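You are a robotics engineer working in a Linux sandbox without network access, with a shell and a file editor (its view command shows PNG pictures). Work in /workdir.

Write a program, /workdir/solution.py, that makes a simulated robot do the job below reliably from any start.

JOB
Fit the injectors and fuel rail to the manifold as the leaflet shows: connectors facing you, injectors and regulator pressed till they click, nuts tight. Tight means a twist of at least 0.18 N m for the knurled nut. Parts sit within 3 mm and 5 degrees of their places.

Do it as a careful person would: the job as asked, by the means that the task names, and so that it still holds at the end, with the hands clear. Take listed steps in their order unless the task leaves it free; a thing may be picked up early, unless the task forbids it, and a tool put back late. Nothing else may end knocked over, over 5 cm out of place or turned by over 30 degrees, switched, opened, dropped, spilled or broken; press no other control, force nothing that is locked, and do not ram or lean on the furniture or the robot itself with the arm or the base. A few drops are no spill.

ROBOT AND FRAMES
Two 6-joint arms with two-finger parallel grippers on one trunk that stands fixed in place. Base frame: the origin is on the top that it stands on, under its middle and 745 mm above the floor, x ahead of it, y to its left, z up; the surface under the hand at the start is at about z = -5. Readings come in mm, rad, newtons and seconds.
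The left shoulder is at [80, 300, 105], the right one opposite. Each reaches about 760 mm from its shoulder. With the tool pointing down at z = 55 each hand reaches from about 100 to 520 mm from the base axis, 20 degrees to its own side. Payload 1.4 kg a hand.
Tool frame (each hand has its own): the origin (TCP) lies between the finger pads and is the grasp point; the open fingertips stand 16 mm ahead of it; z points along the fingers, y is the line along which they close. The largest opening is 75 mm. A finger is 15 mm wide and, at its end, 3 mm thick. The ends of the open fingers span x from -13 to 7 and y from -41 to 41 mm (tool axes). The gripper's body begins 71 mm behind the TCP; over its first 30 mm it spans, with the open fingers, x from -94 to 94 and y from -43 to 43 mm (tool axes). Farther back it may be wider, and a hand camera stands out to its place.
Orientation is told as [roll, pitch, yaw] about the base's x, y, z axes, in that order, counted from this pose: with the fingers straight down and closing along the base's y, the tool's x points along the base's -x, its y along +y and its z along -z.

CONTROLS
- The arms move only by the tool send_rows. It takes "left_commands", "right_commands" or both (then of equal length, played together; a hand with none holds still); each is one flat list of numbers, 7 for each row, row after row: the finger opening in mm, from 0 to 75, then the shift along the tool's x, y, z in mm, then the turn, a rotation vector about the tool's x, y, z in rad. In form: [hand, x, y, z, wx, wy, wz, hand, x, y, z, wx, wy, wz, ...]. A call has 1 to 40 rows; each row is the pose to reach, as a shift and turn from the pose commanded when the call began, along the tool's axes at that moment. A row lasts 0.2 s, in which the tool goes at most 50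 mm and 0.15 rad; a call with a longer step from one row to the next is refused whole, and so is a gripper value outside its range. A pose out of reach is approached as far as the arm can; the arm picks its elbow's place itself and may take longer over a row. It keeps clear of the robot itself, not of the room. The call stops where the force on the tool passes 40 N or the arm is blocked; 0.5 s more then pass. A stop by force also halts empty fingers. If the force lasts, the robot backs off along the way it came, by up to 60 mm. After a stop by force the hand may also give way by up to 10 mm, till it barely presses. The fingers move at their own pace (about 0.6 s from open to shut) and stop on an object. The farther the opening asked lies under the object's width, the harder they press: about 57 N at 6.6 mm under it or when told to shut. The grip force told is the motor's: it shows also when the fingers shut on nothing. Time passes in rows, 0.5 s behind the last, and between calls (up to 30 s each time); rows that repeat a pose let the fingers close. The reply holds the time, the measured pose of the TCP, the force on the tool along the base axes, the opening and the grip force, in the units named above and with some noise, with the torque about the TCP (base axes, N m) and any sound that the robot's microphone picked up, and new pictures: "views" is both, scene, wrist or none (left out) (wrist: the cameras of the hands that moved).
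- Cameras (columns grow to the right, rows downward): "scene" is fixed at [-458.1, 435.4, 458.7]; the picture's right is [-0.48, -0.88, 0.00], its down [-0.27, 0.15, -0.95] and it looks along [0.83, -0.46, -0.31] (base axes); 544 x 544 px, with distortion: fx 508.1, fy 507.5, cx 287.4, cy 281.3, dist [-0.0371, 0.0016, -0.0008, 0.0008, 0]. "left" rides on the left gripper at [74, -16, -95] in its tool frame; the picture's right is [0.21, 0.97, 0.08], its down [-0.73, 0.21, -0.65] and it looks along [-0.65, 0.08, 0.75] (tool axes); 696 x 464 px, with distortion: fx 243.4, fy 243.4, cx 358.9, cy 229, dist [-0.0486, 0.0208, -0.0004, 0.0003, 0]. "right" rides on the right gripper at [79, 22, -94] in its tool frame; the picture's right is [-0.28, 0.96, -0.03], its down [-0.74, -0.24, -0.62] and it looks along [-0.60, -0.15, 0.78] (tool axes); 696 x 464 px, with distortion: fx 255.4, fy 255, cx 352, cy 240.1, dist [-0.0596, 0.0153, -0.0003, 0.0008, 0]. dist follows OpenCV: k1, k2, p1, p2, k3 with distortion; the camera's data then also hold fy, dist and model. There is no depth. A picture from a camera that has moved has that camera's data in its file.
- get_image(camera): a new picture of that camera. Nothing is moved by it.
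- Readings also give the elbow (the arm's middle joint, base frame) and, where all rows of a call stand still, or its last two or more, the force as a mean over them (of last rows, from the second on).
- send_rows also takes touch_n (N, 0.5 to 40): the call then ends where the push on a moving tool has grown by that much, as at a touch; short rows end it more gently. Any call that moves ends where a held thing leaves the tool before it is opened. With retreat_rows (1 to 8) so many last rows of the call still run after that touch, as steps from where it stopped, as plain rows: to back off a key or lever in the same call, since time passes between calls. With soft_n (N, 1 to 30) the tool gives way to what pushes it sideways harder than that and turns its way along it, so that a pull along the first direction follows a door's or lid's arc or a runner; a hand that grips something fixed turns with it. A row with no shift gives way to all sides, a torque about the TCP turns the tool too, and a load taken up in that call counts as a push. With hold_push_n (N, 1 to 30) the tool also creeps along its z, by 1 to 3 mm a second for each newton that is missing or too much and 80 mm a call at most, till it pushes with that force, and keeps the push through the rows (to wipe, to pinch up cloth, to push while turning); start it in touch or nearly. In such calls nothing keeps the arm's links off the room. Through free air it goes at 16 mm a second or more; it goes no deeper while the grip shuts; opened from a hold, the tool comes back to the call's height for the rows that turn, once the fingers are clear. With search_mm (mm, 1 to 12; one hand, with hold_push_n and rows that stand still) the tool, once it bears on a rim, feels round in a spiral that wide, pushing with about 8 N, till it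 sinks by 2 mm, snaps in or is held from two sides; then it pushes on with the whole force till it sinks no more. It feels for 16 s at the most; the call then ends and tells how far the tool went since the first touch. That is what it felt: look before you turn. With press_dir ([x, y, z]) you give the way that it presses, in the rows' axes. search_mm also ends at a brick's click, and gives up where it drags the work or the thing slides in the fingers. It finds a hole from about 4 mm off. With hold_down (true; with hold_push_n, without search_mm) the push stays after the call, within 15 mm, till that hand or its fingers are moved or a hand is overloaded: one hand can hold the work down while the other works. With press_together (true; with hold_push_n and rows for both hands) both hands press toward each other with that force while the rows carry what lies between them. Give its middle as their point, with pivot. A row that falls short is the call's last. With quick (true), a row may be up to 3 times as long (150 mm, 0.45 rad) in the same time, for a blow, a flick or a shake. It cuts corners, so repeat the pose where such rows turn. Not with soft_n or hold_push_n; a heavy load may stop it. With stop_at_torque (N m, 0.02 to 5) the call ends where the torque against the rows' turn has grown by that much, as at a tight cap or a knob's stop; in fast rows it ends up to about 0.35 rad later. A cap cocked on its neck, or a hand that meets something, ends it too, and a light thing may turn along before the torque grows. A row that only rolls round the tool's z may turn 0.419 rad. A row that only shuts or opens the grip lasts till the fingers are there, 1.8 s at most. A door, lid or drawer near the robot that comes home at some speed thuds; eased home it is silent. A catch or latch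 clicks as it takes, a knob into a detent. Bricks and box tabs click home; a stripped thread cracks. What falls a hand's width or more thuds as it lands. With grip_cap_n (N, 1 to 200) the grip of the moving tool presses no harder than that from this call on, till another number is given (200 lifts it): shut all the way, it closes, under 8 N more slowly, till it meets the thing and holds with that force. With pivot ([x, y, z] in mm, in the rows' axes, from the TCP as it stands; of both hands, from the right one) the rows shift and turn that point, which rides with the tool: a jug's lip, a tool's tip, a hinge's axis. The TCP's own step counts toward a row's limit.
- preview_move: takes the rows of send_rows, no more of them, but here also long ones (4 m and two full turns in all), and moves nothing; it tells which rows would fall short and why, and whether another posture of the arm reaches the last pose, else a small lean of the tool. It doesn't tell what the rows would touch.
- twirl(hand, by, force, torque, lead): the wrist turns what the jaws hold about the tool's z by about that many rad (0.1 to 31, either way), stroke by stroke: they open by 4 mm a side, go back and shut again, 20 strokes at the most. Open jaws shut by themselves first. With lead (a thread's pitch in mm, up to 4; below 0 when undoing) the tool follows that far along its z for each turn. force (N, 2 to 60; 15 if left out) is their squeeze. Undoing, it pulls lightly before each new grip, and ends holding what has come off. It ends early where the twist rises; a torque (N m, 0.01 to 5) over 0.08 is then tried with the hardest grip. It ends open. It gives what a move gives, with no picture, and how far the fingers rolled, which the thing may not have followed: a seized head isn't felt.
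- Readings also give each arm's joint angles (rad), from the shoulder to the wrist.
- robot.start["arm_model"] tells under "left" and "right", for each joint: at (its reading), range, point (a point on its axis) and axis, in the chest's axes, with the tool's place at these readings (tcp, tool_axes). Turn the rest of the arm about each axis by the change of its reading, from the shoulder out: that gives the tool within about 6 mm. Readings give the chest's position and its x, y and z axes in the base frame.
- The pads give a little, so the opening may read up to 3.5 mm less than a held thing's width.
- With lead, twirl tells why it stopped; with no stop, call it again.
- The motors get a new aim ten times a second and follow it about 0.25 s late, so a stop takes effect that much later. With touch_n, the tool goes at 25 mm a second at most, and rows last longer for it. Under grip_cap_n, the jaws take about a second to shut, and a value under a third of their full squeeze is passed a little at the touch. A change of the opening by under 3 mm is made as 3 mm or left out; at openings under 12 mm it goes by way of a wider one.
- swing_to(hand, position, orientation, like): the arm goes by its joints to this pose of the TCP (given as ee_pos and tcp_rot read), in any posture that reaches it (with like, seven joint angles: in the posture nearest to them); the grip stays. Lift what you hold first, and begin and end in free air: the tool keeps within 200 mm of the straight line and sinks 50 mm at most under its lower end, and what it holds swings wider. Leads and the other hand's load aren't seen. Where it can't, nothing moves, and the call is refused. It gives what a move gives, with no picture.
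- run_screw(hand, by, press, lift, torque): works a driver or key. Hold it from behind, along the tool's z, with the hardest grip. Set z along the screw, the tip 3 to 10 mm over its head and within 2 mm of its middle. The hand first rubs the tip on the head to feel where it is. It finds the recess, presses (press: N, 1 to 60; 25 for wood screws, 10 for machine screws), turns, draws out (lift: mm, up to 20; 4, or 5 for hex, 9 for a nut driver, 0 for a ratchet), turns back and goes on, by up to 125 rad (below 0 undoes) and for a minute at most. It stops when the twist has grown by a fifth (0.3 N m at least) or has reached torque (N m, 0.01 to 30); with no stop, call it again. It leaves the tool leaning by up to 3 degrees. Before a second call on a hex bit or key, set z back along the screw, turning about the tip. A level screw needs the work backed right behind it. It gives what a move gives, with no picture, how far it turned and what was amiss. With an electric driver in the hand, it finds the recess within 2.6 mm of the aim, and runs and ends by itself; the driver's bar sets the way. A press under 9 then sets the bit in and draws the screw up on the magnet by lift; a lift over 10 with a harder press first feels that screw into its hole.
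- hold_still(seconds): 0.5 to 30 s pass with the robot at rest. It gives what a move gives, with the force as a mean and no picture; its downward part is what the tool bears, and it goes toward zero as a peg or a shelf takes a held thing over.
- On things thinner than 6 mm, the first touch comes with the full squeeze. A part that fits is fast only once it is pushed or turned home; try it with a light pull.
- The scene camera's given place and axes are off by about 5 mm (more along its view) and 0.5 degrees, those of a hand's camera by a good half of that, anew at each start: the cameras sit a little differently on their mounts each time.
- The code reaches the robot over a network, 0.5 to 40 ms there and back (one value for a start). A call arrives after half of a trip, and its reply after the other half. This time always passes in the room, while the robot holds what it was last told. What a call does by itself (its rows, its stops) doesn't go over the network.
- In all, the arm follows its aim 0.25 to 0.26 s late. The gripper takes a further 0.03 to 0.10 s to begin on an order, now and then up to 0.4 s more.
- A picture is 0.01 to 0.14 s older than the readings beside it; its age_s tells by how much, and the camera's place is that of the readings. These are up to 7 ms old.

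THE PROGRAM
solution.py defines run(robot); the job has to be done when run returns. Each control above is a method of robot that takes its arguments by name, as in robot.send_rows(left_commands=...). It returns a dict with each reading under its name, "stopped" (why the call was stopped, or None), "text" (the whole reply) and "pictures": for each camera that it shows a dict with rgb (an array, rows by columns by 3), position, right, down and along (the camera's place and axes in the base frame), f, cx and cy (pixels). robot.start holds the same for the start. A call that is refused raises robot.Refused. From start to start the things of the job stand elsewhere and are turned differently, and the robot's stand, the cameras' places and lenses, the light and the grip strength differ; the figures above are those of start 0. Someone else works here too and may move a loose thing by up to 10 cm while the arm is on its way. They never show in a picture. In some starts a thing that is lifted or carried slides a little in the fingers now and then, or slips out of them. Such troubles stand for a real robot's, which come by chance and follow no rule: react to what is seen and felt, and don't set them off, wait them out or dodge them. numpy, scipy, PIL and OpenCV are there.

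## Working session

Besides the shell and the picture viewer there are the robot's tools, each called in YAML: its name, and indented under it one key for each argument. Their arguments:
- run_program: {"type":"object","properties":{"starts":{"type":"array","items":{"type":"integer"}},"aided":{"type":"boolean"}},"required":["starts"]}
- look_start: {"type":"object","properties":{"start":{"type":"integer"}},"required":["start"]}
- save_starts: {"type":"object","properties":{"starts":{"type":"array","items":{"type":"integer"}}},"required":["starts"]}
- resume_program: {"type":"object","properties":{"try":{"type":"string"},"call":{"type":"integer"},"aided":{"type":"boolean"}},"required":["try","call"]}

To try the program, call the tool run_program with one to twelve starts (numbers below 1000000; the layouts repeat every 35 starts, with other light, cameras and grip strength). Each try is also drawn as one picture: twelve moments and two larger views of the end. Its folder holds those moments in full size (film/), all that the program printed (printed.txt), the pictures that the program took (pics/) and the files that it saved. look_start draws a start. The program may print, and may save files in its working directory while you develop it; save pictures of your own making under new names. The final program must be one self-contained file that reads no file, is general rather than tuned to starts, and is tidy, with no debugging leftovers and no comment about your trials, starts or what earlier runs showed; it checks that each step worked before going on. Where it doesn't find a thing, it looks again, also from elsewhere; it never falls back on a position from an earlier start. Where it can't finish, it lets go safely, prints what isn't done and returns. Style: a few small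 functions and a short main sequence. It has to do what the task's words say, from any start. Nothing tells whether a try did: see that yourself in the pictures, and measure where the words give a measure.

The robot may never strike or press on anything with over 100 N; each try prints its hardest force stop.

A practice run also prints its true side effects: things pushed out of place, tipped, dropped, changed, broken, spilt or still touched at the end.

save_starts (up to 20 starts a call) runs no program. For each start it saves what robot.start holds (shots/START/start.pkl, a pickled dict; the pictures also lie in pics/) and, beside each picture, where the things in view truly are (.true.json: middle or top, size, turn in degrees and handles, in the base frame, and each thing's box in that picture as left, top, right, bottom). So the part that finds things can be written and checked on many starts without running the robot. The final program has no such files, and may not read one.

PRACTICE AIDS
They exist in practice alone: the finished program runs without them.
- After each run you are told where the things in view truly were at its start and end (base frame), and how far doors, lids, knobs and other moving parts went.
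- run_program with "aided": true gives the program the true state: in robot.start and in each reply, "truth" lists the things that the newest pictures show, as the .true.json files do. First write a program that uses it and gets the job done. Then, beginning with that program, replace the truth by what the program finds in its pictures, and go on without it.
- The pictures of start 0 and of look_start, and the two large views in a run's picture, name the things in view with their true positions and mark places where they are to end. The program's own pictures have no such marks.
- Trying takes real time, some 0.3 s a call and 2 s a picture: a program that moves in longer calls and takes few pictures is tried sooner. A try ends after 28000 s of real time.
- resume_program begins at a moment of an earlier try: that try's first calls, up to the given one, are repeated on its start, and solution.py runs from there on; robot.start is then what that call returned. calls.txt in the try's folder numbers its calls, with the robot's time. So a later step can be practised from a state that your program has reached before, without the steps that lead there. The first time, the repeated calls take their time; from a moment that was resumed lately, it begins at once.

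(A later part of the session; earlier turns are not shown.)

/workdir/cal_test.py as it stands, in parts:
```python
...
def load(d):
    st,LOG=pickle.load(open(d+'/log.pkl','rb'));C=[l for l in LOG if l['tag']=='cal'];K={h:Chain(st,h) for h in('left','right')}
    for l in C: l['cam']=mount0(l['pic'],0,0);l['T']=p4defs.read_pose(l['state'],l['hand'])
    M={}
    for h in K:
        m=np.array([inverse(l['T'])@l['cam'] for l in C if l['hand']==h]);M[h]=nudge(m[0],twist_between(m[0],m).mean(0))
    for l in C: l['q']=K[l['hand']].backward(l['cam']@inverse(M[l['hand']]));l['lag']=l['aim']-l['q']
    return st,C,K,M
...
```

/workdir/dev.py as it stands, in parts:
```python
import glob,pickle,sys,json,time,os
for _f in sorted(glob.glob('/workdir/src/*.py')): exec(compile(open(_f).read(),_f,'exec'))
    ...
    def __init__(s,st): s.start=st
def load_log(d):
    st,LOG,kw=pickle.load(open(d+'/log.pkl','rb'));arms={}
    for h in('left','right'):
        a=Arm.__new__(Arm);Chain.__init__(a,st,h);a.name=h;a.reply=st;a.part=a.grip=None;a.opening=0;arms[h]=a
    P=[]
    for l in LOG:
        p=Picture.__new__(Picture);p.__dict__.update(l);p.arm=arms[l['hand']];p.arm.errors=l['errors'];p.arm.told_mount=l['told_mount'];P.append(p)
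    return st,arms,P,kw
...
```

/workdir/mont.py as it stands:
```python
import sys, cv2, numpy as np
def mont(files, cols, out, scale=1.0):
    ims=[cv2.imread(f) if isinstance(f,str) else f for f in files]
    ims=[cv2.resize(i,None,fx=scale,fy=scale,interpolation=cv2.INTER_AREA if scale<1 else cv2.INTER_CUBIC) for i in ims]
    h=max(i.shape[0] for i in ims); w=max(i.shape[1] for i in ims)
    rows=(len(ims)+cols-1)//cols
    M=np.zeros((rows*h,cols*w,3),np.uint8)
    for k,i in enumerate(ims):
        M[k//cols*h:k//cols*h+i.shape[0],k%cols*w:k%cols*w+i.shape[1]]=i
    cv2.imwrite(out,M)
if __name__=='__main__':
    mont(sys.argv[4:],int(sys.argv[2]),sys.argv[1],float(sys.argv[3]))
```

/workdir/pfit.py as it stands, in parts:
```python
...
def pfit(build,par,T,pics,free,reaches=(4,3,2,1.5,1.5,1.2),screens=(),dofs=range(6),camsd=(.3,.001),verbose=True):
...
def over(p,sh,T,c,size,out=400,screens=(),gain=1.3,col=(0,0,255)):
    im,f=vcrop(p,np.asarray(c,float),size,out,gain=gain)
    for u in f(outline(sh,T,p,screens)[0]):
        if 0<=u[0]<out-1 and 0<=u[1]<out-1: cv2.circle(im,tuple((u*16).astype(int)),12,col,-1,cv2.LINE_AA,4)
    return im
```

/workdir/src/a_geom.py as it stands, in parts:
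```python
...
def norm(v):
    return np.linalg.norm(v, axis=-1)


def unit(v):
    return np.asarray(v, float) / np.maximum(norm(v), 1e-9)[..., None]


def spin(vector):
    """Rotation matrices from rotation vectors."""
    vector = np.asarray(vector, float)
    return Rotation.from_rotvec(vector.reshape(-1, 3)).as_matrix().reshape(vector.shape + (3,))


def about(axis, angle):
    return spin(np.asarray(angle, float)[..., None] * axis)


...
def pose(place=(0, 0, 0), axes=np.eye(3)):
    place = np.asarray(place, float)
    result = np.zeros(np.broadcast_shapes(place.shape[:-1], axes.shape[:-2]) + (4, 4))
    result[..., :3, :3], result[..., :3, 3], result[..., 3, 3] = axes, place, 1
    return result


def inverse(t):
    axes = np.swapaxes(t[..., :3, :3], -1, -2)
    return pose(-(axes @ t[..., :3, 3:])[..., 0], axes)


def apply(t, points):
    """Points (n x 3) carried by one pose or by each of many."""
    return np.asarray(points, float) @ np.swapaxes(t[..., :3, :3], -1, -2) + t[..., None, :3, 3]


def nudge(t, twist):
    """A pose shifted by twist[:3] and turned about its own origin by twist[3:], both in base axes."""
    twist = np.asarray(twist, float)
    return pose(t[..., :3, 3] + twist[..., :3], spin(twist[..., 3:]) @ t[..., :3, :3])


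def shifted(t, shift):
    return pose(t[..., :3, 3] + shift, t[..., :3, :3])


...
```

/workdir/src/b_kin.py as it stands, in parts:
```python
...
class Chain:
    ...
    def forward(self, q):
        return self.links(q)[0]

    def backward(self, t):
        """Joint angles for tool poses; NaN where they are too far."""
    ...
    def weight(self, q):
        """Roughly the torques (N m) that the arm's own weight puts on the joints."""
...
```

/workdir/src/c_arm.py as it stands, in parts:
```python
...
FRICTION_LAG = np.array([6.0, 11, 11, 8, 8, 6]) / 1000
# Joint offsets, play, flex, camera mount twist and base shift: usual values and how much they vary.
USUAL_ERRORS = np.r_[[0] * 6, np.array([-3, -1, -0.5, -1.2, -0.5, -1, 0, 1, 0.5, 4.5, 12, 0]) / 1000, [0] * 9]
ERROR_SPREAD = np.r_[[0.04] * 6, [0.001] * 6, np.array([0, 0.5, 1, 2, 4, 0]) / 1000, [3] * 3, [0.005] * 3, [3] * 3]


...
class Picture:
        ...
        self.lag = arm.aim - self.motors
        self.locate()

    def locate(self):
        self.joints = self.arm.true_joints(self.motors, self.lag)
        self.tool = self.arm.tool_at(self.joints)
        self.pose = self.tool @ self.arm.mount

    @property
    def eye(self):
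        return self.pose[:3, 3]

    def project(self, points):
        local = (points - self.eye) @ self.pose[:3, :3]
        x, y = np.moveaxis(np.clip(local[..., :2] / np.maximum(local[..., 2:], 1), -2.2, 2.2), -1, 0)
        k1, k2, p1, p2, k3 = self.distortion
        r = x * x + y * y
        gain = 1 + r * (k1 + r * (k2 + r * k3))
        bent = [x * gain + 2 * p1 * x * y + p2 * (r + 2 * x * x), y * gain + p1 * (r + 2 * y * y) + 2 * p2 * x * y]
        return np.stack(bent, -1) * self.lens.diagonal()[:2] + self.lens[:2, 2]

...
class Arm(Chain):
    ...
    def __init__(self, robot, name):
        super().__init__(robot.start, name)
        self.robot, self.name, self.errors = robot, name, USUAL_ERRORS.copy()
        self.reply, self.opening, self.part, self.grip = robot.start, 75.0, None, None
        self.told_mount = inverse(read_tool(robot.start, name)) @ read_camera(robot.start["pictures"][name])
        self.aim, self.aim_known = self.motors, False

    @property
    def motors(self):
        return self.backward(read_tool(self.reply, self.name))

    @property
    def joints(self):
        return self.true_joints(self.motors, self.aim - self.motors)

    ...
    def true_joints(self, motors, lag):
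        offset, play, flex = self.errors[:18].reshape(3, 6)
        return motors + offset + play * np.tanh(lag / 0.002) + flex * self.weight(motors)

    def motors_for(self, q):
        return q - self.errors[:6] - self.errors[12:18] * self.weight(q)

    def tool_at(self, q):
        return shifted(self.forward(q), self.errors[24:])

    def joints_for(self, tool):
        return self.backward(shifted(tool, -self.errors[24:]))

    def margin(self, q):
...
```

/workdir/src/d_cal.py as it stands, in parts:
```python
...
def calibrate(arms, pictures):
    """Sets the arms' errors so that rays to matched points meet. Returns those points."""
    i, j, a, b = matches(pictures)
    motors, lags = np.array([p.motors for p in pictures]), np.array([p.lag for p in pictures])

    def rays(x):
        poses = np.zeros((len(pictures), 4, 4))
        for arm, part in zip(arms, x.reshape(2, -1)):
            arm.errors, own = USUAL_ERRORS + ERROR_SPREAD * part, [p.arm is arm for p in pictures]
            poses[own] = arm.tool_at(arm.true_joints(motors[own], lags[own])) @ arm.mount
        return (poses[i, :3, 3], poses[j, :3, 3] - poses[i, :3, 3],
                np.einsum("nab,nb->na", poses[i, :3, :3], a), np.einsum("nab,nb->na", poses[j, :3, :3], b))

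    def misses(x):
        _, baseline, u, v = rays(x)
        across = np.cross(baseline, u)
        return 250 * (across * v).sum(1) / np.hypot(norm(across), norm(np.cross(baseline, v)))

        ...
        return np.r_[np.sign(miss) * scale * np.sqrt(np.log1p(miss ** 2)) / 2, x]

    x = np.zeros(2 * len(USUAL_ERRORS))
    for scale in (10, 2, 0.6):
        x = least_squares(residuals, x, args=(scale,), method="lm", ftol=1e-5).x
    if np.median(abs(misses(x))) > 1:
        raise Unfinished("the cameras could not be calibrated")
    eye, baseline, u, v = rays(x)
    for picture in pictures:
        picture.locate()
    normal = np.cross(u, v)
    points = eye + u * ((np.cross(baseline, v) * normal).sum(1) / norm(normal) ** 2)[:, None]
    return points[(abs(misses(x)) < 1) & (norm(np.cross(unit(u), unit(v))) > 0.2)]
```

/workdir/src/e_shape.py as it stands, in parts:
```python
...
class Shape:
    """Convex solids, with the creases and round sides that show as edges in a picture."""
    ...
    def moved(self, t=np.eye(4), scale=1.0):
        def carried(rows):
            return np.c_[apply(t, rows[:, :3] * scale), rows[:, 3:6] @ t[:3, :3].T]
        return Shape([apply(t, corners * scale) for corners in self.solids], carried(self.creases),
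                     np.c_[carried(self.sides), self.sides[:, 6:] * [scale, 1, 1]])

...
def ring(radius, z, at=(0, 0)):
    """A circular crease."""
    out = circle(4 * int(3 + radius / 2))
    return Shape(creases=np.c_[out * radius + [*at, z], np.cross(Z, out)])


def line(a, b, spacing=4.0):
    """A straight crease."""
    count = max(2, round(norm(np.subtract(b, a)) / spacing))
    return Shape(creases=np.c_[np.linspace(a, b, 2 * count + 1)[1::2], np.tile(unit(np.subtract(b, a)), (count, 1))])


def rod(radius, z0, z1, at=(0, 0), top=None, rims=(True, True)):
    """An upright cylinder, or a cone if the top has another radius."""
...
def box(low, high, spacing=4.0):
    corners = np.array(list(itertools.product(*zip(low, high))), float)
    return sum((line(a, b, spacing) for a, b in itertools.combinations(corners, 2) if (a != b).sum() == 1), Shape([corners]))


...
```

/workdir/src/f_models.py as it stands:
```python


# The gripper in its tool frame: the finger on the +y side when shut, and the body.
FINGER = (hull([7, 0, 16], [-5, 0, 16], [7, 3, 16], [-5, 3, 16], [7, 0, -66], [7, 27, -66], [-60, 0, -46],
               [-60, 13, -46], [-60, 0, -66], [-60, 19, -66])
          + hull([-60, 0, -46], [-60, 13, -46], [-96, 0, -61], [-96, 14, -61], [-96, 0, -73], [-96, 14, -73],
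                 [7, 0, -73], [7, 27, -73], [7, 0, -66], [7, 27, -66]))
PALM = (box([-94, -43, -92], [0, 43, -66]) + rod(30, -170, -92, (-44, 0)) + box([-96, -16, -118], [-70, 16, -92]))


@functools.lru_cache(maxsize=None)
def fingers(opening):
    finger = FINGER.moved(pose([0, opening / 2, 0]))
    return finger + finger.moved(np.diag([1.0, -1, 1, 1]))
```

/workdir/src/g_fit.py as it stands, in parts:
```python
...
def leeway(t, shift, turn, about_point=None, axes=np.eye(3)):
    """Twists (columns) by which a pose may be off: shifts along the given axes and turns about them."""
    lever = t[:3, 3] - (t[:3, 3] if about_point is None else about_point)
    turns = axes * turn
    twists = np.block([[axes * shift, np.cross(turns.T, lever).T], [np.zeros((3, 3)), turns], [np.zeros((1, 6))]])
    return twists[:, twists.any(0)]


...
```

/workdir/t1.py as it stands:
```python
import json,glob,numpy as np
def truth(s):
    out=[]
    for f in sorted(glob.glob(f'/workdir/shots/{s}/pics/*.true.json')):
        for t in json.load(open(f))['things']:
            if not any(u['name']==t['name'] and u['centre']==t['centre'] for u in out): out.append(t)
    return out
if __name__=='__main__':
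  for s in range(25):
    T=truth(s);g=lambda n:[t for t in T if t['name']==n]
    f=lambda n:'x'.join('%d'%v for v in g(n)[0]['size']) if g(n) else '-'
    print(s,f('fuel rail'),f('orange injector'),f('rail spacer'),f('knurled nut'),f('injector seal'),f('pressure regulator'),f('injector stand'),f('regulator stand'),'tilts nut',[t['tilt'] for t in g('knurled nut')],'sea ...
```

View /workdir/v/a.png

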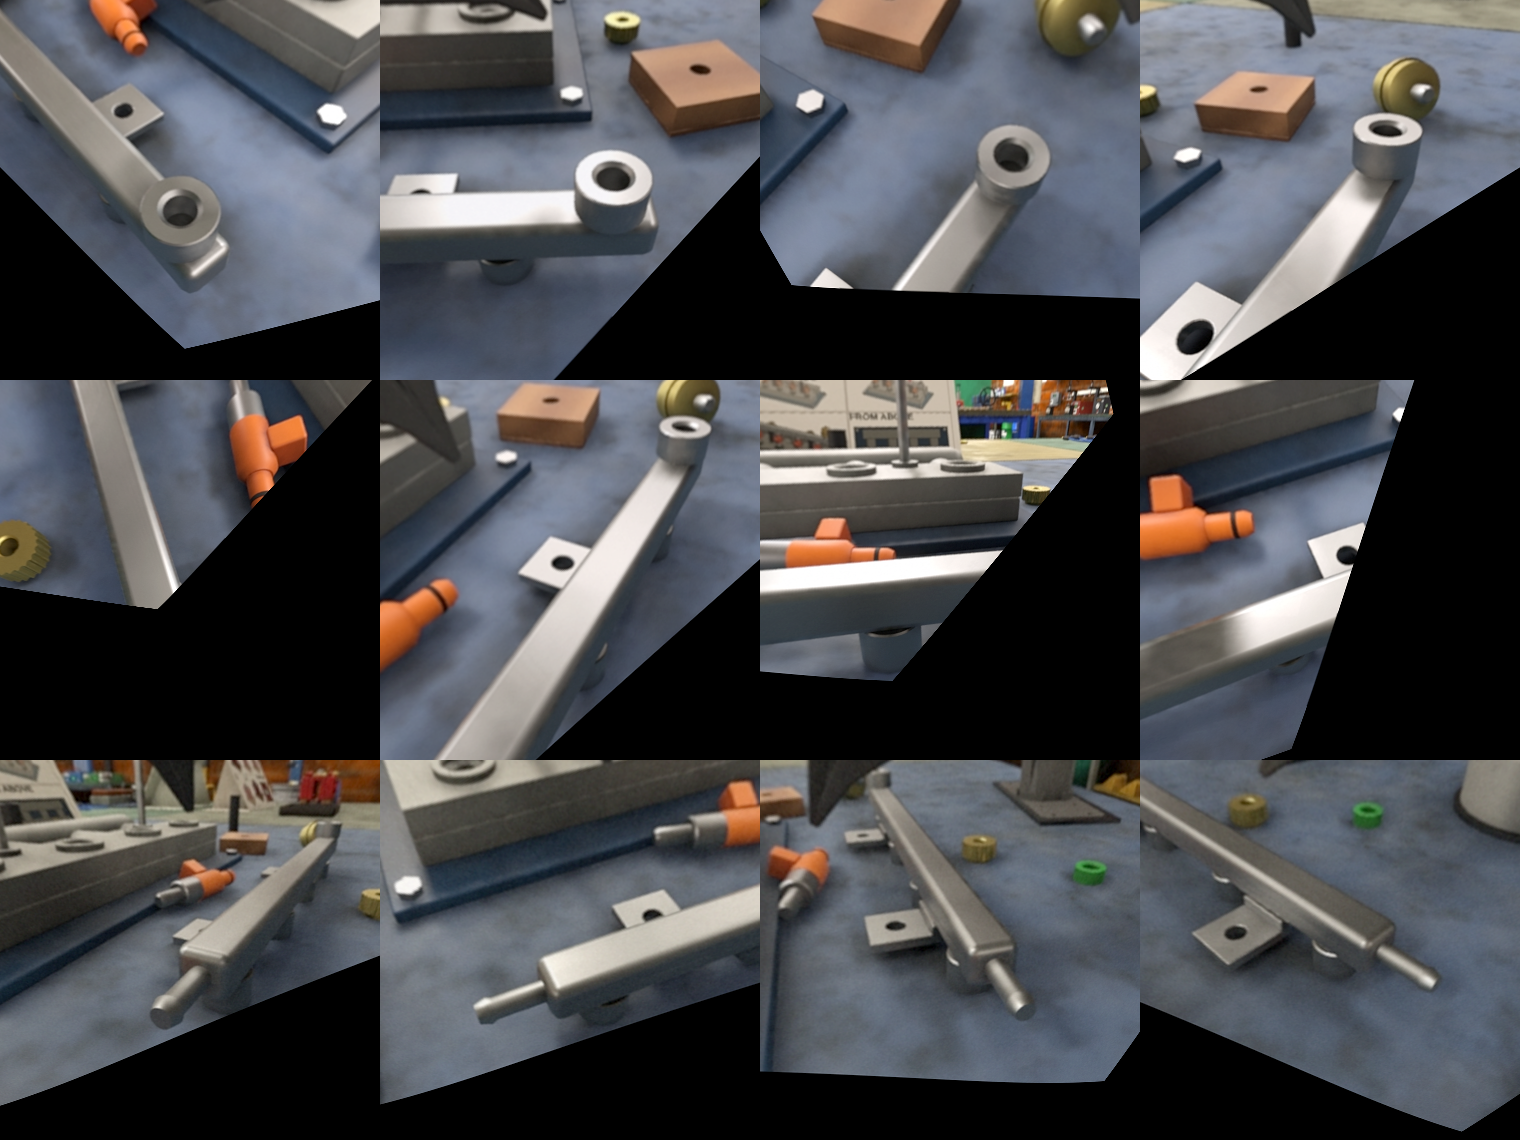

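View /workdir/v/b.png

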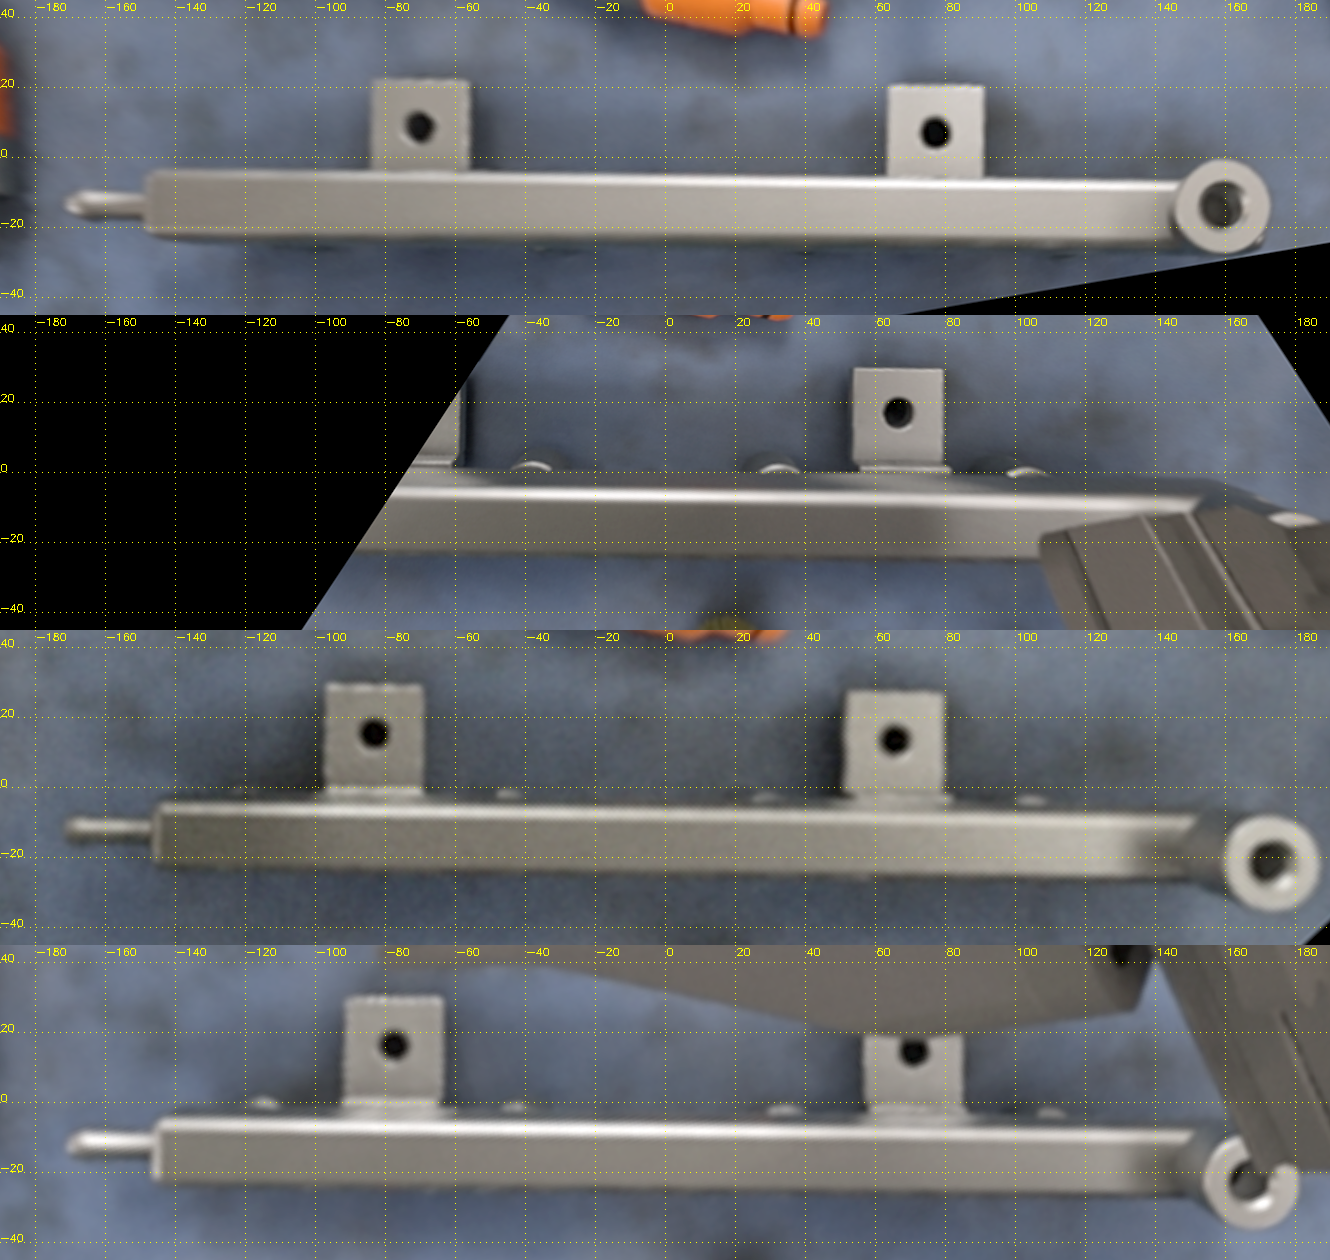

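```bash
cd /workdir && cat >> src/e_shape.py <<'EOF'


def beam(x0, x1, y0, y1, z0, z1, radius):
    """A bar along y with rounded corners."""
    rods = [rod(radius, -y1, -y0, (x, z), rims=(0, 0)).moved(pose(axes=about(X, np.pi / 2)))
            for x in (x0 + radius, x1 - radius) for z in (z0 + radius, z1 - radius)]
    return Shape([np.vstack([r.solids[0] for r in rods])], sides=np.vstack([r.sides for r in rods]))
EOF
cat > m5.py <<'EOF'
from pfit import *
st,arms,P,kw=load_log('runs/009_start1')
def rail(w,z0,z1,rc,y0,y1,pr,pe,sy,sr,sz,si,cr,cz,lx,lw,l0,l1,hx,hr,ly,pitch):
    s=beam(-w,w,y0,y1,z0,z1,rc)+rod(sr,z1,sz,(0,sy))+ring(si,sz,(0,sy))+rod(pr,y1,pe).moved(pose([0,0,(z0+z1)/2],about(X,-np.pi/2)))
    s+=line([-w+3,y1-1,z1-1],[w-3,y1-1,z1-1])
    for y in np.array([-1.5,-.5,.5,1.5])*pitch: s+=rod(cr,0,cz,(0,y))
    for y in(-ly,ly): s+=box([11,y-lw,l0],[lx,y+lw,l1],3.1)+ring(hr,l1,(hx,y))
    return s
par=dict(w=9.4,z0=14.5,z1=33.2,rc=3,y0=-171,y1=145,pr=3.3,pe=170.5,sy=-158,sr=13.3,sz=49,si=7,cr=10.4,cz=12,lx=41.5,lw=14.5,l0=5,l1=8.5,hx=27,hr=4.7,ly=79,pitch=79)
F=pose([-1,1.5,4],about(Z,np.radians(-1.3)))
T=F@pose([248,-72,-4],about(Z,np.radians(10)))@pose([-14,0,0],about(Z,-.008))
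pics=[p for p in P if p.tag[:4]=='rail']+[P[k] for k in(30,0,16)]
T,sup,_=fit(rail(**par),T,pics,leeway(T,3,.02));print(sup)
par,T=pfit(rail,par,T,pics,['l0','l1','z0','z1','w','sy','sz','cz','cr','lx','y1','pe'],(7,6,5,4,4,3,3),camsd=(1,.003))
par,T=pfit(rail,par,T,pics,[k for k in par if k not in('y0','pitch')],(3,3,2,2,2,1.5,1.5),camsd=(1,.003))
sh=rail(**par);ims=[]
for tag,y in(('railR',-140),('railM',-60),('railL',110)):
    for p in [p for p in P if p.tag==tag][:4]: ims.append(over(p,sh,T,apply(T,[[10,y,20]])[0],130,380))
mont(ims,4,'v/a.png')
EOF
python m5.py
```

```text
0.24939700166934192
rms 0.48 n 7306 [229.89 -74.38  -0.61] [0.08 0.24 8.05] 
 l0=10.92(0.07), l1=10.96(0.07), z0=15.03(0.07), z1=34.38(0.07), w=9.20(0.02), sy=-158.84(0.06), sz=48.31(0.08), cz=14.52(0.07), cr=10.71(0.02), lx=41.60(0.03), y1=144.88(0.12), pe=168.46(0.07)
rms 0.27 n 7478 [229.87 -74.63  -0.16] [-0.1   0.46  7.99] 
 w=9.06(0.02), z0=15.29(0.09), z1=33.49(0.09), rc=1.67(0.07), y1=145.31(0.16), pr=3.62(0.03), pe=168.34(0.10), sy=-158.10(0.08), sr=12.34(0.02), sz=48.20(0.09), si=6.69(0.03), cr=10.86(0.02), cz=14.32(0.08), lx=41.56(0.04), lw=14.76(0.02), l0=10.87(0.08), l1=10.89(0.08), hx=27.06(0.04), hr=4.79(0.03), ly=78.95(0.04)
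```

View /workdir/v/a.png

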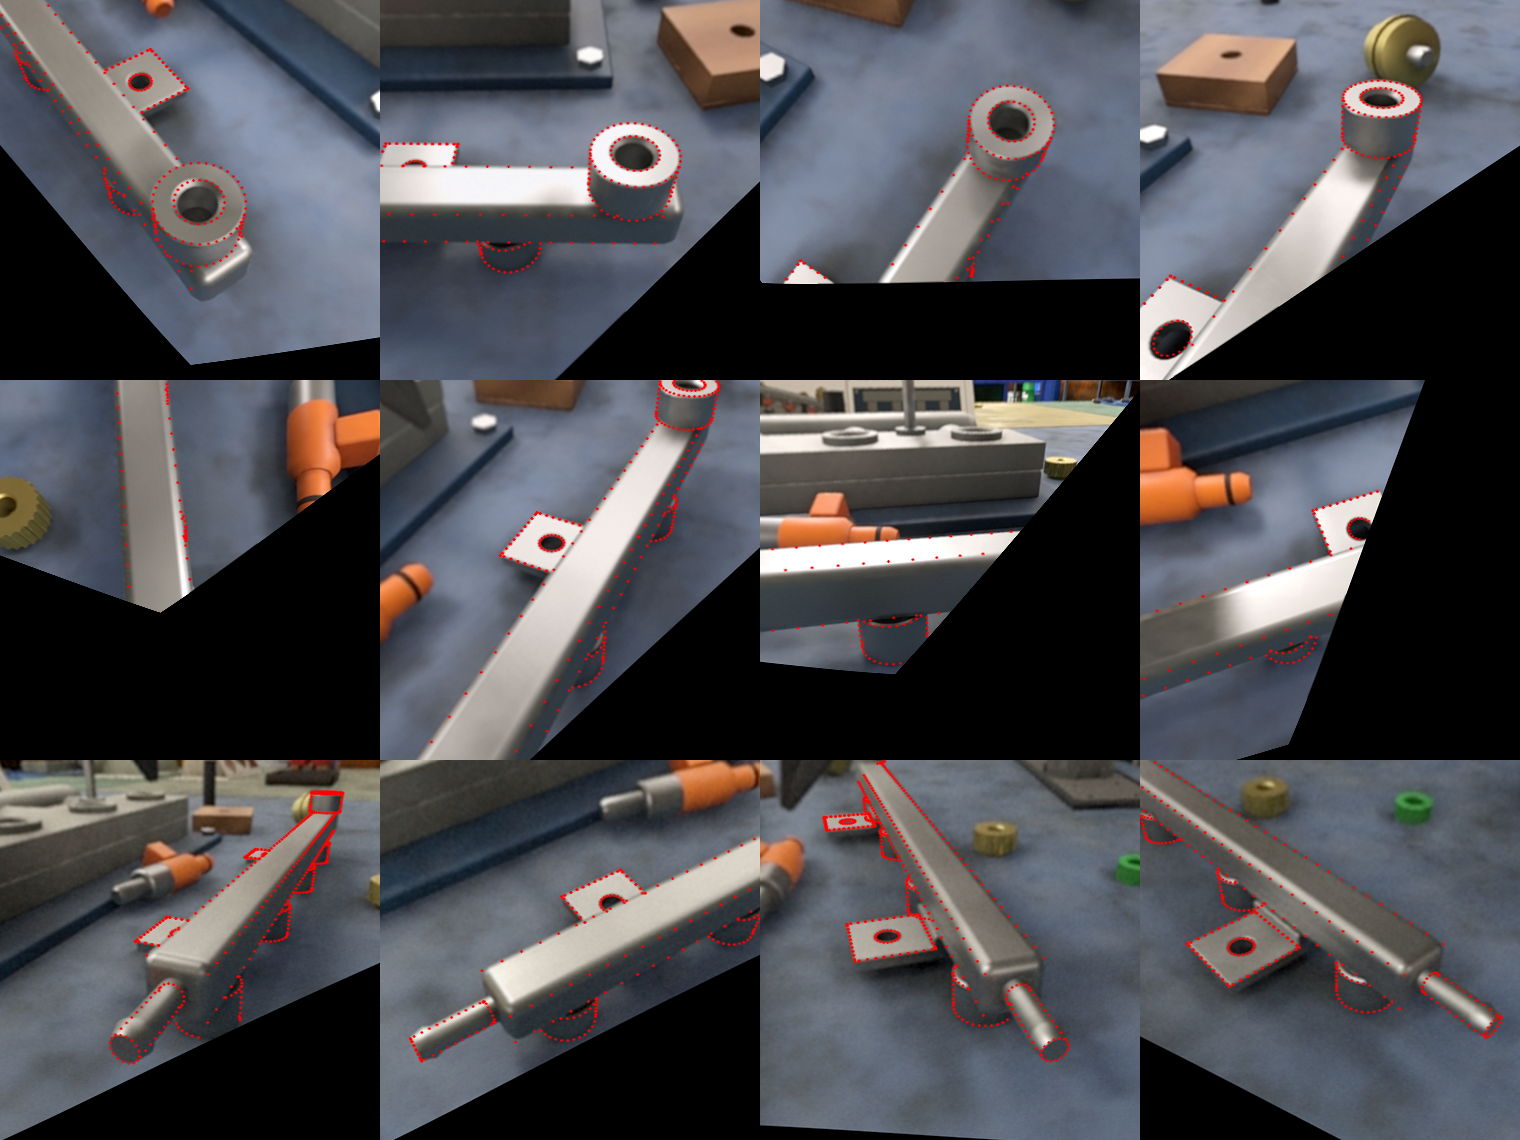

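```bash
cd /workdir && python - <<'EOF'
s=open('src/c_arm.py').read()
s=s.replace('''# Joint offsets, play, flex, camera mount twist and base shift: usual values and how much they vary.
USUAL_ERRORS = np.r_[[0] * 6, np.array([-3, -1, -0.5, -1.2, -0.5, -1, 0, 1, 0.5, 4.5, 12, 0]) / 1000, [0] * 9]
ERROR_SPREAD = np.r_[[0.04] * 6, [0.001] * 6, np.array([0, 0.5, 1, 2, 4, 0]) / 1000, [3] * 3, [0.005] * 3, [3] * 3]
''','''SLACK = np.array([0, 0, 0, 1.2, 1.5, 0]) / 1000
# Joint offsets, play, flex, and twists of the camera's mount and the arm's foot: usual values and how much they vary.
USUAL_ERRORS = np.r_[[0] * 6, np.array([-3, -0.8, -0.5, -0.6, -0.5, -1.3, 0, 1, 0.5, 4, 10, 0]) / 1000, [0] * 12]
ERROR_SPREAD = np.r_[[0.04] * 6, [0.001] * 6, np.array([0, 0.5, 1, 2, 4, 0]) / 1000, [3] * 3, [0.005] * 3,
                     [3] * 3, 0.003, 0.003, 0]
''')
s=s.replace('''        return motors + offset + play * np.tanh(lag / 0.002) + flex * self.weight(motors)

    def motors_for(self, q):
        return q - self.errors[:6] - self.errors[12:18] * self.weight(q)

    def tool_at(self, q):
        return shifted(self.forward(q), self.errors[24:])

    def joints_for(self, tool):
        return self.backward(shifted(tool, -self.errors[24:]))
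''','''        weight = self.weight(motors)
        return motors + offset + play * np.tanh(lag / 0.002) + flex * weight + SLACK * np.tanh(weight / 0.05)

    def motors_for(self, q):
        near = q - self.errors[:6]
        return near + q - self.true_joints(near, 0)

    def tool_at(self, q):
        return self.foot @ self.forward(q)

    def joints_for(self, tool):
        return self.backward(inverse(self.foot) @ tool)
''')
s=s.replace('''        self.robot, self.name, self.errors = robot, name, USUAL_ERRORS.copy()
''','''        self.robot, self.name = robot, name
''')
s=s.replace('''        self.aim, self.aim_known = self.motors, False

    @property
    def motors''','''        self.aim, self.aim_known = self.motors, False
        self.assume(USUAL_ERRORS)

    def assume(self, errors):
        self.errors, self.mount = errors, nudge(self.told_mount, errors[18:24])
        self.foot = nudge(pose(self.base), errors[24:]) @ pose(-self.base)

    @property
    def motors''')
s=s.replace('''    @property
    def mount(self):
        return nudge(self.told_mount, self.errors[18:24])

''','')
open('src/c_arm.py','w').write(s)
s=open('src/d_cal.py').read()
s=s.replace('''            arm.errors, own = USUAL_ERRORS + ERROR_SPREAD * part, [p.arm is arm for p in pictures]
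''','''            arm.assume(USUAL_ERRORS + ERROR_SPREAD * part)
            own = [p.arm is arm for p in pictures]
''')
s=s.replace('''    for picture in pictures:
        picture.locate()
    normal''','''    normal''')
s=s.replace('''    return points[(abs(misses(x)) < 1) & (norm(np.cross(unit(u), unit(v))) > 0.2)]
''','''    points = points[(abs(misses(x)) < 1) & (norm(np.cross(unit(u), unit(v))) > 0.2)]
    level = inverse(bench_plane(points))
    for arm in arms:
        arm.foot = level @ arm.foot
    for picture in pictures:
        picture.locate()
    return apply(level, points)


def bench_plane(points):
    """A pose on the plane in which most of the low points lie."""
    points = points[(abs(points - [300, 0, 0]) < [300, 550, 30]).all(1)]
    terms = np.c_[points[:, :2], np.ones(len(points))]
    plane = np.array([0, 0, np.percentile(points[:, 2], 30)])
    for scale in np.geomspace(5, 1.5, 20):
        trust = 1 / (1 + ((points[:, 2] - terms @ plane) / scale) ** 2)
        plane = np.linalg.lstsq(terms * trust[:, None], points[:, 2] * trust, rcond=None)[0]
    return pose([0, 0, plane[2]], spin([plane[1], -plane[0], 0]))
''')
s=s.replace('"""Sets the arms\' errors so that rays to matched points meet. Returns those points."""','"""Sets the arms\' errors so that rays to matched points meet, with the bench at z = 0. Returns those points."""')
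open('src/d_cal.py','w').write(s)
EOF
cat > dbg.py <<'EOF'

import pickle,time
OUT=open('out.txt','w')
def log(*a): print(*a,file=OUT,flush=True)
np.set_printoptions(suppress=True,linewidth=200,precision=2)
def slim(r): return {k:v for k,v in r.items() if k!='pictures'}
LOG=[]
def keep(p,tag,**kw):
    LOG.append(dict(tag=tag,hand=p.arm.name,errors=p.arm.errors.copy(),foot=p.arm.foot,told_mount=p.arm.told_mount,**{k:v for k,v in p.__dict__.items() if k in('rgb','opening','lens','distortion','motors','lag','pose','tool','joints')},**kw));return p
def dump(robot,**kw): pickle.dump((slim(robot.start),LOG,kw),open('log.pkl','wb'))
EOF
python - <<'EOF'
s=open('/workdir/dev.py').read()
s=s.replace("p.arm.errors=l['errors'];p.arm.told_mount=l['told_mount'];P.append(p)","p.arm.told_mount=l['told_mount'];p.arm.assume(np.r_[l['errors'],[0]*3][:30]);p.arm.foot=l.get('foot',p.arm.foot);P.append(p)")
s=s.replace("def load_log(d):\n    st,LOG,kw=pickle.load(open(d+'/log.pkl','rb'))","def load_log(d):\n    st,LOG,kw=pickle.load(open(d if d.endswith('pkl') else d+'/log.pkl','rb'))")
s=s.replace("import glob,pickle","import os;os.environ.setdefault('OPENBLAS_NUM_THREADS','1')\nimport glob,pickle")
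open('/workdir/dev.py','w').write(s)
EOF
mkdir -p sv && cat > recal.py <<'EOF'
# re-calibrate stored surveys offline -> sv/N.pkl
from dev import *
from t1 import truth
for d in sys.argv[1:]:
    s=int(d.split('start')[1]);st,arms,P,kw=load_log(d);t0=time.time()
    cal=[p for p in P if p.tag=='cal'];pts=calibrate(list(arms.values()),cal)
    L=[]
    for p in P:
        p.locate();L.append(dict(tag=p.tag,hand=p.arm.name,errors=p.arm.errors,foot=p.arm.foot,told_mount=p.arm.told_mount,**{k:v for k,v in p.__dict__.items() if k in('rgb','opening','lens','distortion','motors','lag','pose','tool','joints')}))
    b=pts[(abs(pts-[300,0,0])<[300,550,6]).all(1)]
    print(s,'%.0fs'%(time.time()-t0),len(pts),'bench mad %.2f'%np.median(abs(b[:,2])),*[(a.errors[12:18]*1000)[[1,2,3,4]] for a in arms.values()],*[a.errors[18:21] for a in arms.values()],arms['left'].errors[24:27],flush=True)
    pickle.dump((st,L,dict(pts=pts)),open(f'sv/{s}.pkl','wb'))
EOF
(python recal.py runs/009_start1 runs/011_start{0,2,3,4,5} > v/r1.txt 2>&1 &) ; python recal.py runs/011_start{6,7,8,9,10,11,12}; sleep 5; cat v/r1.txt; df -h . | tail -1
```

```text
6 21s 7681 bench mad 1.24 [ 0.78  0.05  3.45 12.82] [ 0.63  0.32  3.51 14.74] [ 2.4  -0.41 -3.8 ] [ 3.11 -0.73 -6.57] [-0.23  1.57  0.22]
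7 20s 8825 bench mad 1.14 [1.04 1.26 5.7  9.57] [0.54 0.08 5.88 7.3 ] [-2.16  0.82 -1.49] [-1.75  1.68 -0.31] [-0.28  3.05  1.14]
8 20s 6369 bench mad 1.05 [1.01 0.67 4.82 9.58] [ 0.68  0.38  3.22 12.48] [-0.45  0.62  0.98] [ 2.18  0.9  -2.46] [-0.32 -0.14  0.43]
9 20s 9313 bench mad 0.76 [0.77 0.21 4.35 9.26] [ 1.05  0.41  3.22 14.63] [-5.67  3.84  8.61] [-4.79 -0.09 -1.08] [ 0.03  2.52 -1.5 ]
10 20s 8776 bench mad 1.02 [ 0.95 -0.12  3.92  9.13] [ 0.43  0.24  2.68 13.59] [-0.68  1.63  1.56] [ 3.7  -0.97 -4.21] [ 0.19 -0.35 -0.79]
11 21s 7029 bench mad 1.20 [ 1.11  0.24  3.86 12.6 ] [ 1.18  0.95  3.83 12.82] [ 0.15  0.92 -4.01] [-1.77 -1.   -0.06] [-0.33  4.01  2.11]
12 20s 7690 bench mad 0.87 [ 0.54  0.19  4.16 12.74] [ 0.82 -0.22  2.1  10.94] [-2.89 -0.63 -1.15] [ 4.14 -0.53 -0.62] [ 0.25  1.53 -1.01]
1 22s 7951 bench mad 0.94 [ 0.85  0.81  3.56 11.13] [ 0.83  0.62  6.   11.13] [-4.35  1.86 -1.13] [-4.22 -2.39 -6.63] [-0.67  2.12  1.15]
0 22s 6595 bench mad 1.30 [1.25 1.19 5.52 7.99] [ 0.65  0.62  3.89 11.28] [-1.94  2.71 -0.69] [ 1.88 -0.34 -2.91] [-0.4   1.79  0.96]
2 21s 7272 bench mad 1.03 [ 0.99 -0.25  2.96 10.52] [0.98 0.91 4.79 7.46] [-2.32  1.25 -0.04] [-5.36 -1.91  1.86] [-0.1   0.65 -1.12]
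3 18s 8527 bench mad 0.96 [ 0.88  0.01  3.66 12.37] [ 0.91  0.77  3.92 13.53] [-1.57 -2.21 -3.64] [-4.04  1.9  -4.92] [ 0.16 -0.81 -1.72]
4 21s 7913 bench mad 1.25 [ 0.56  0.55  3.84 10.15] [ 0.7   0.26  4.45 12.96] [ 0.91 -2.71 -0.55] [-1.12  0.26 -5.99] [-0.74 -1.32  3.06]
5 22s 7264 bench mad 0.96 [1.   1.11 6.61 9.82] [ 0.75  0.41  4.24 11.21] [-1.37  0.33 -2.84] [ 1.91  1.51 -3.65] [ 0.15  0.95 -2.4 ]
/dev/vda        252G  3.3G   78G   5% /
```

```bash
cd /workdir
cat >> src/f_models.py <<'EOF'


# The parts at their usual size. Each stands on its origin as it will in the end, with x away from the robot.
PORTS, STUDS = [(0, 114), (0, 38), (0, -38), (0, -114)], [(26, 76), (26, -76)]
BLOCK_HEIGHT, STUD_TOP, SOCKET = 41.0, 96.8, (0, -152)
ALONG_X = pose(axes=about(Y, np.pi / 2))
MANIFOLD = sum(
    [rod(15.4, 0, 4, at) + ring(10.4, 4, at) + rod(16, 42, 80, (16, at[1]), rims=(0, 0)).moved(ALONG_X) for at in PORTS]
    + [rod(9.9, 0, 4, at) + rod(3.8, 4, 75.3, at, rims=(0, 0)) + rod(3.9, 75.3, STUD_TOP, at) for at in STUDS]
    + [rod(6.2, -33, -29, (x, y), rims=(0, 1)) for x in (-39.3, 106.5) for y in (-159, 159)]
    + [box([-51, -170, -BLOCK_HEIGHT], [116, 170, -33], 8), beam(74, 110, -143, 143, -33, 2, 11)],
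    box([-24, -150, -33], [42, 150, 0]))
SEAL = rod(10, 0, 9.6) + ring(5.2, 9.6)
SPACER = rod(9.4, 0, 65.5) + ring(5.2, 65.5)
NUT = rod(12.8, 3.6, 14.6) + ring(4.5, 14.6) + Shape(rod(8, 0, 3.6).solids)
INJECTOR = (rod(4.8, 0, 18.5) + rod(9.5, 18.5, 37) + rod(10, 37, 63.4) + rod(10, 63.4, 68.8, top=6, rims=(0, 0))
            + rod(6, 68.8, 84, rims=(0, 0)) + ring(6, 78.5) + ring(6, 80.8) + rod(6, 84, 87.7, top=4.4, rims=(0, 1))
            + box([-23.4, -6, 43.5], [-8, 6, 58], 2.5))
REGULATOR = (rod(5, 0, 11.7, rims=(1, 0)) + rod(5, 11.7, 15.6, top=18) + rod(18, 15.6, 25, rims=(0, 1)) + rod(20, 25, 29)
             + rod(15.7, 29, 45) + rod(15.7, 45, 48, top=7, rims=(0, 0)) + rod(2.5, 48, 58.4))
RAIL = sum(
    [rod(10.5, 0, 13.8, at) for at in PORTS]
    + [box([9, y - 14.2, 6], [40, y + 14.2, 10.5], 3) + ring(4.6, 10.5, (x, y)) for x, y in STUDS]
    + [rod(12, 32.3, 46.5, SOCKET) + ring(6.4, 46.5, SOCKET), line([-6, 139, 31.3], [6, 139, 31.3]),
       rod(3.5, 140, 162).moved(pose([0, 0, 23.4], about(X, -np.pi / 2)))],
    beam(-8.8, 8.8, -168.5, 140, 14.5, 32.3, 1.8))
STAND_SIZES = [(170, 40, 28), (60, 60, 20)]
EOF
cat > o1.py <<'EOF'
from dev import *
def ortho(P,z,res=2.,pw=4):
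    U,V=np.meshgrid(np.arange(640,-640,-res),np.arange(700,0,-res));W=np.stack([V,U,0*U+z],-1);acc=[];ws=[]
    for p in P:
        uv=p.project(W).astype(np.float32);m=np.full(p.rgb.shape[:2],1,np.uint8);m[:3]=m[-3:]=0;m[:,:3]=m[:,-3:]=0
        for c in fingers(round(p.opening)).solids+PALM.solids[:1]: cv2.fillConvexPoly(m,cv2.convexHull(p.project(apply(p.tool,c)).astype(np.int32)),0)
        m=cv2.erode(m,np.ones((9,9)))
        w=cv2.remap(m,uv,None,cv2.INTER_NEAREST)*((W-p.eye)@p.pose[:3,2]>15)*((p.eye[2]-z)/norm(W-p.eye))**pw/norm(W-p.eye)
        acc.append(cv2.remap(p.rgb[...,::-1],uv,None,cv2.INTER_LINEAR));ws.append(w)
    ws=np.array(ws);acc=np.array(acc);k=ws.argmax(0)
    return np.take_along_axis(acc,k[None,...,None],0)[0],(ws>0).sum(0)
if __name__=='__main__':
    ims=[]
    for s in map(int,sys.argv[1:]):
        st,arms,P,kw=load_log(f'sv/{s}.pkl');im,n=ortho([p for p in P if p.tag=='cal'],8,1.65);cv2.putText(im,str(s),(5,20),0,.7,(0,255,255),2);ims.append(im)
    mont(ims,2,'v/a.png')
EOF
python o1.py 2 3 4 7 8 12
```

```text
(no output)
```

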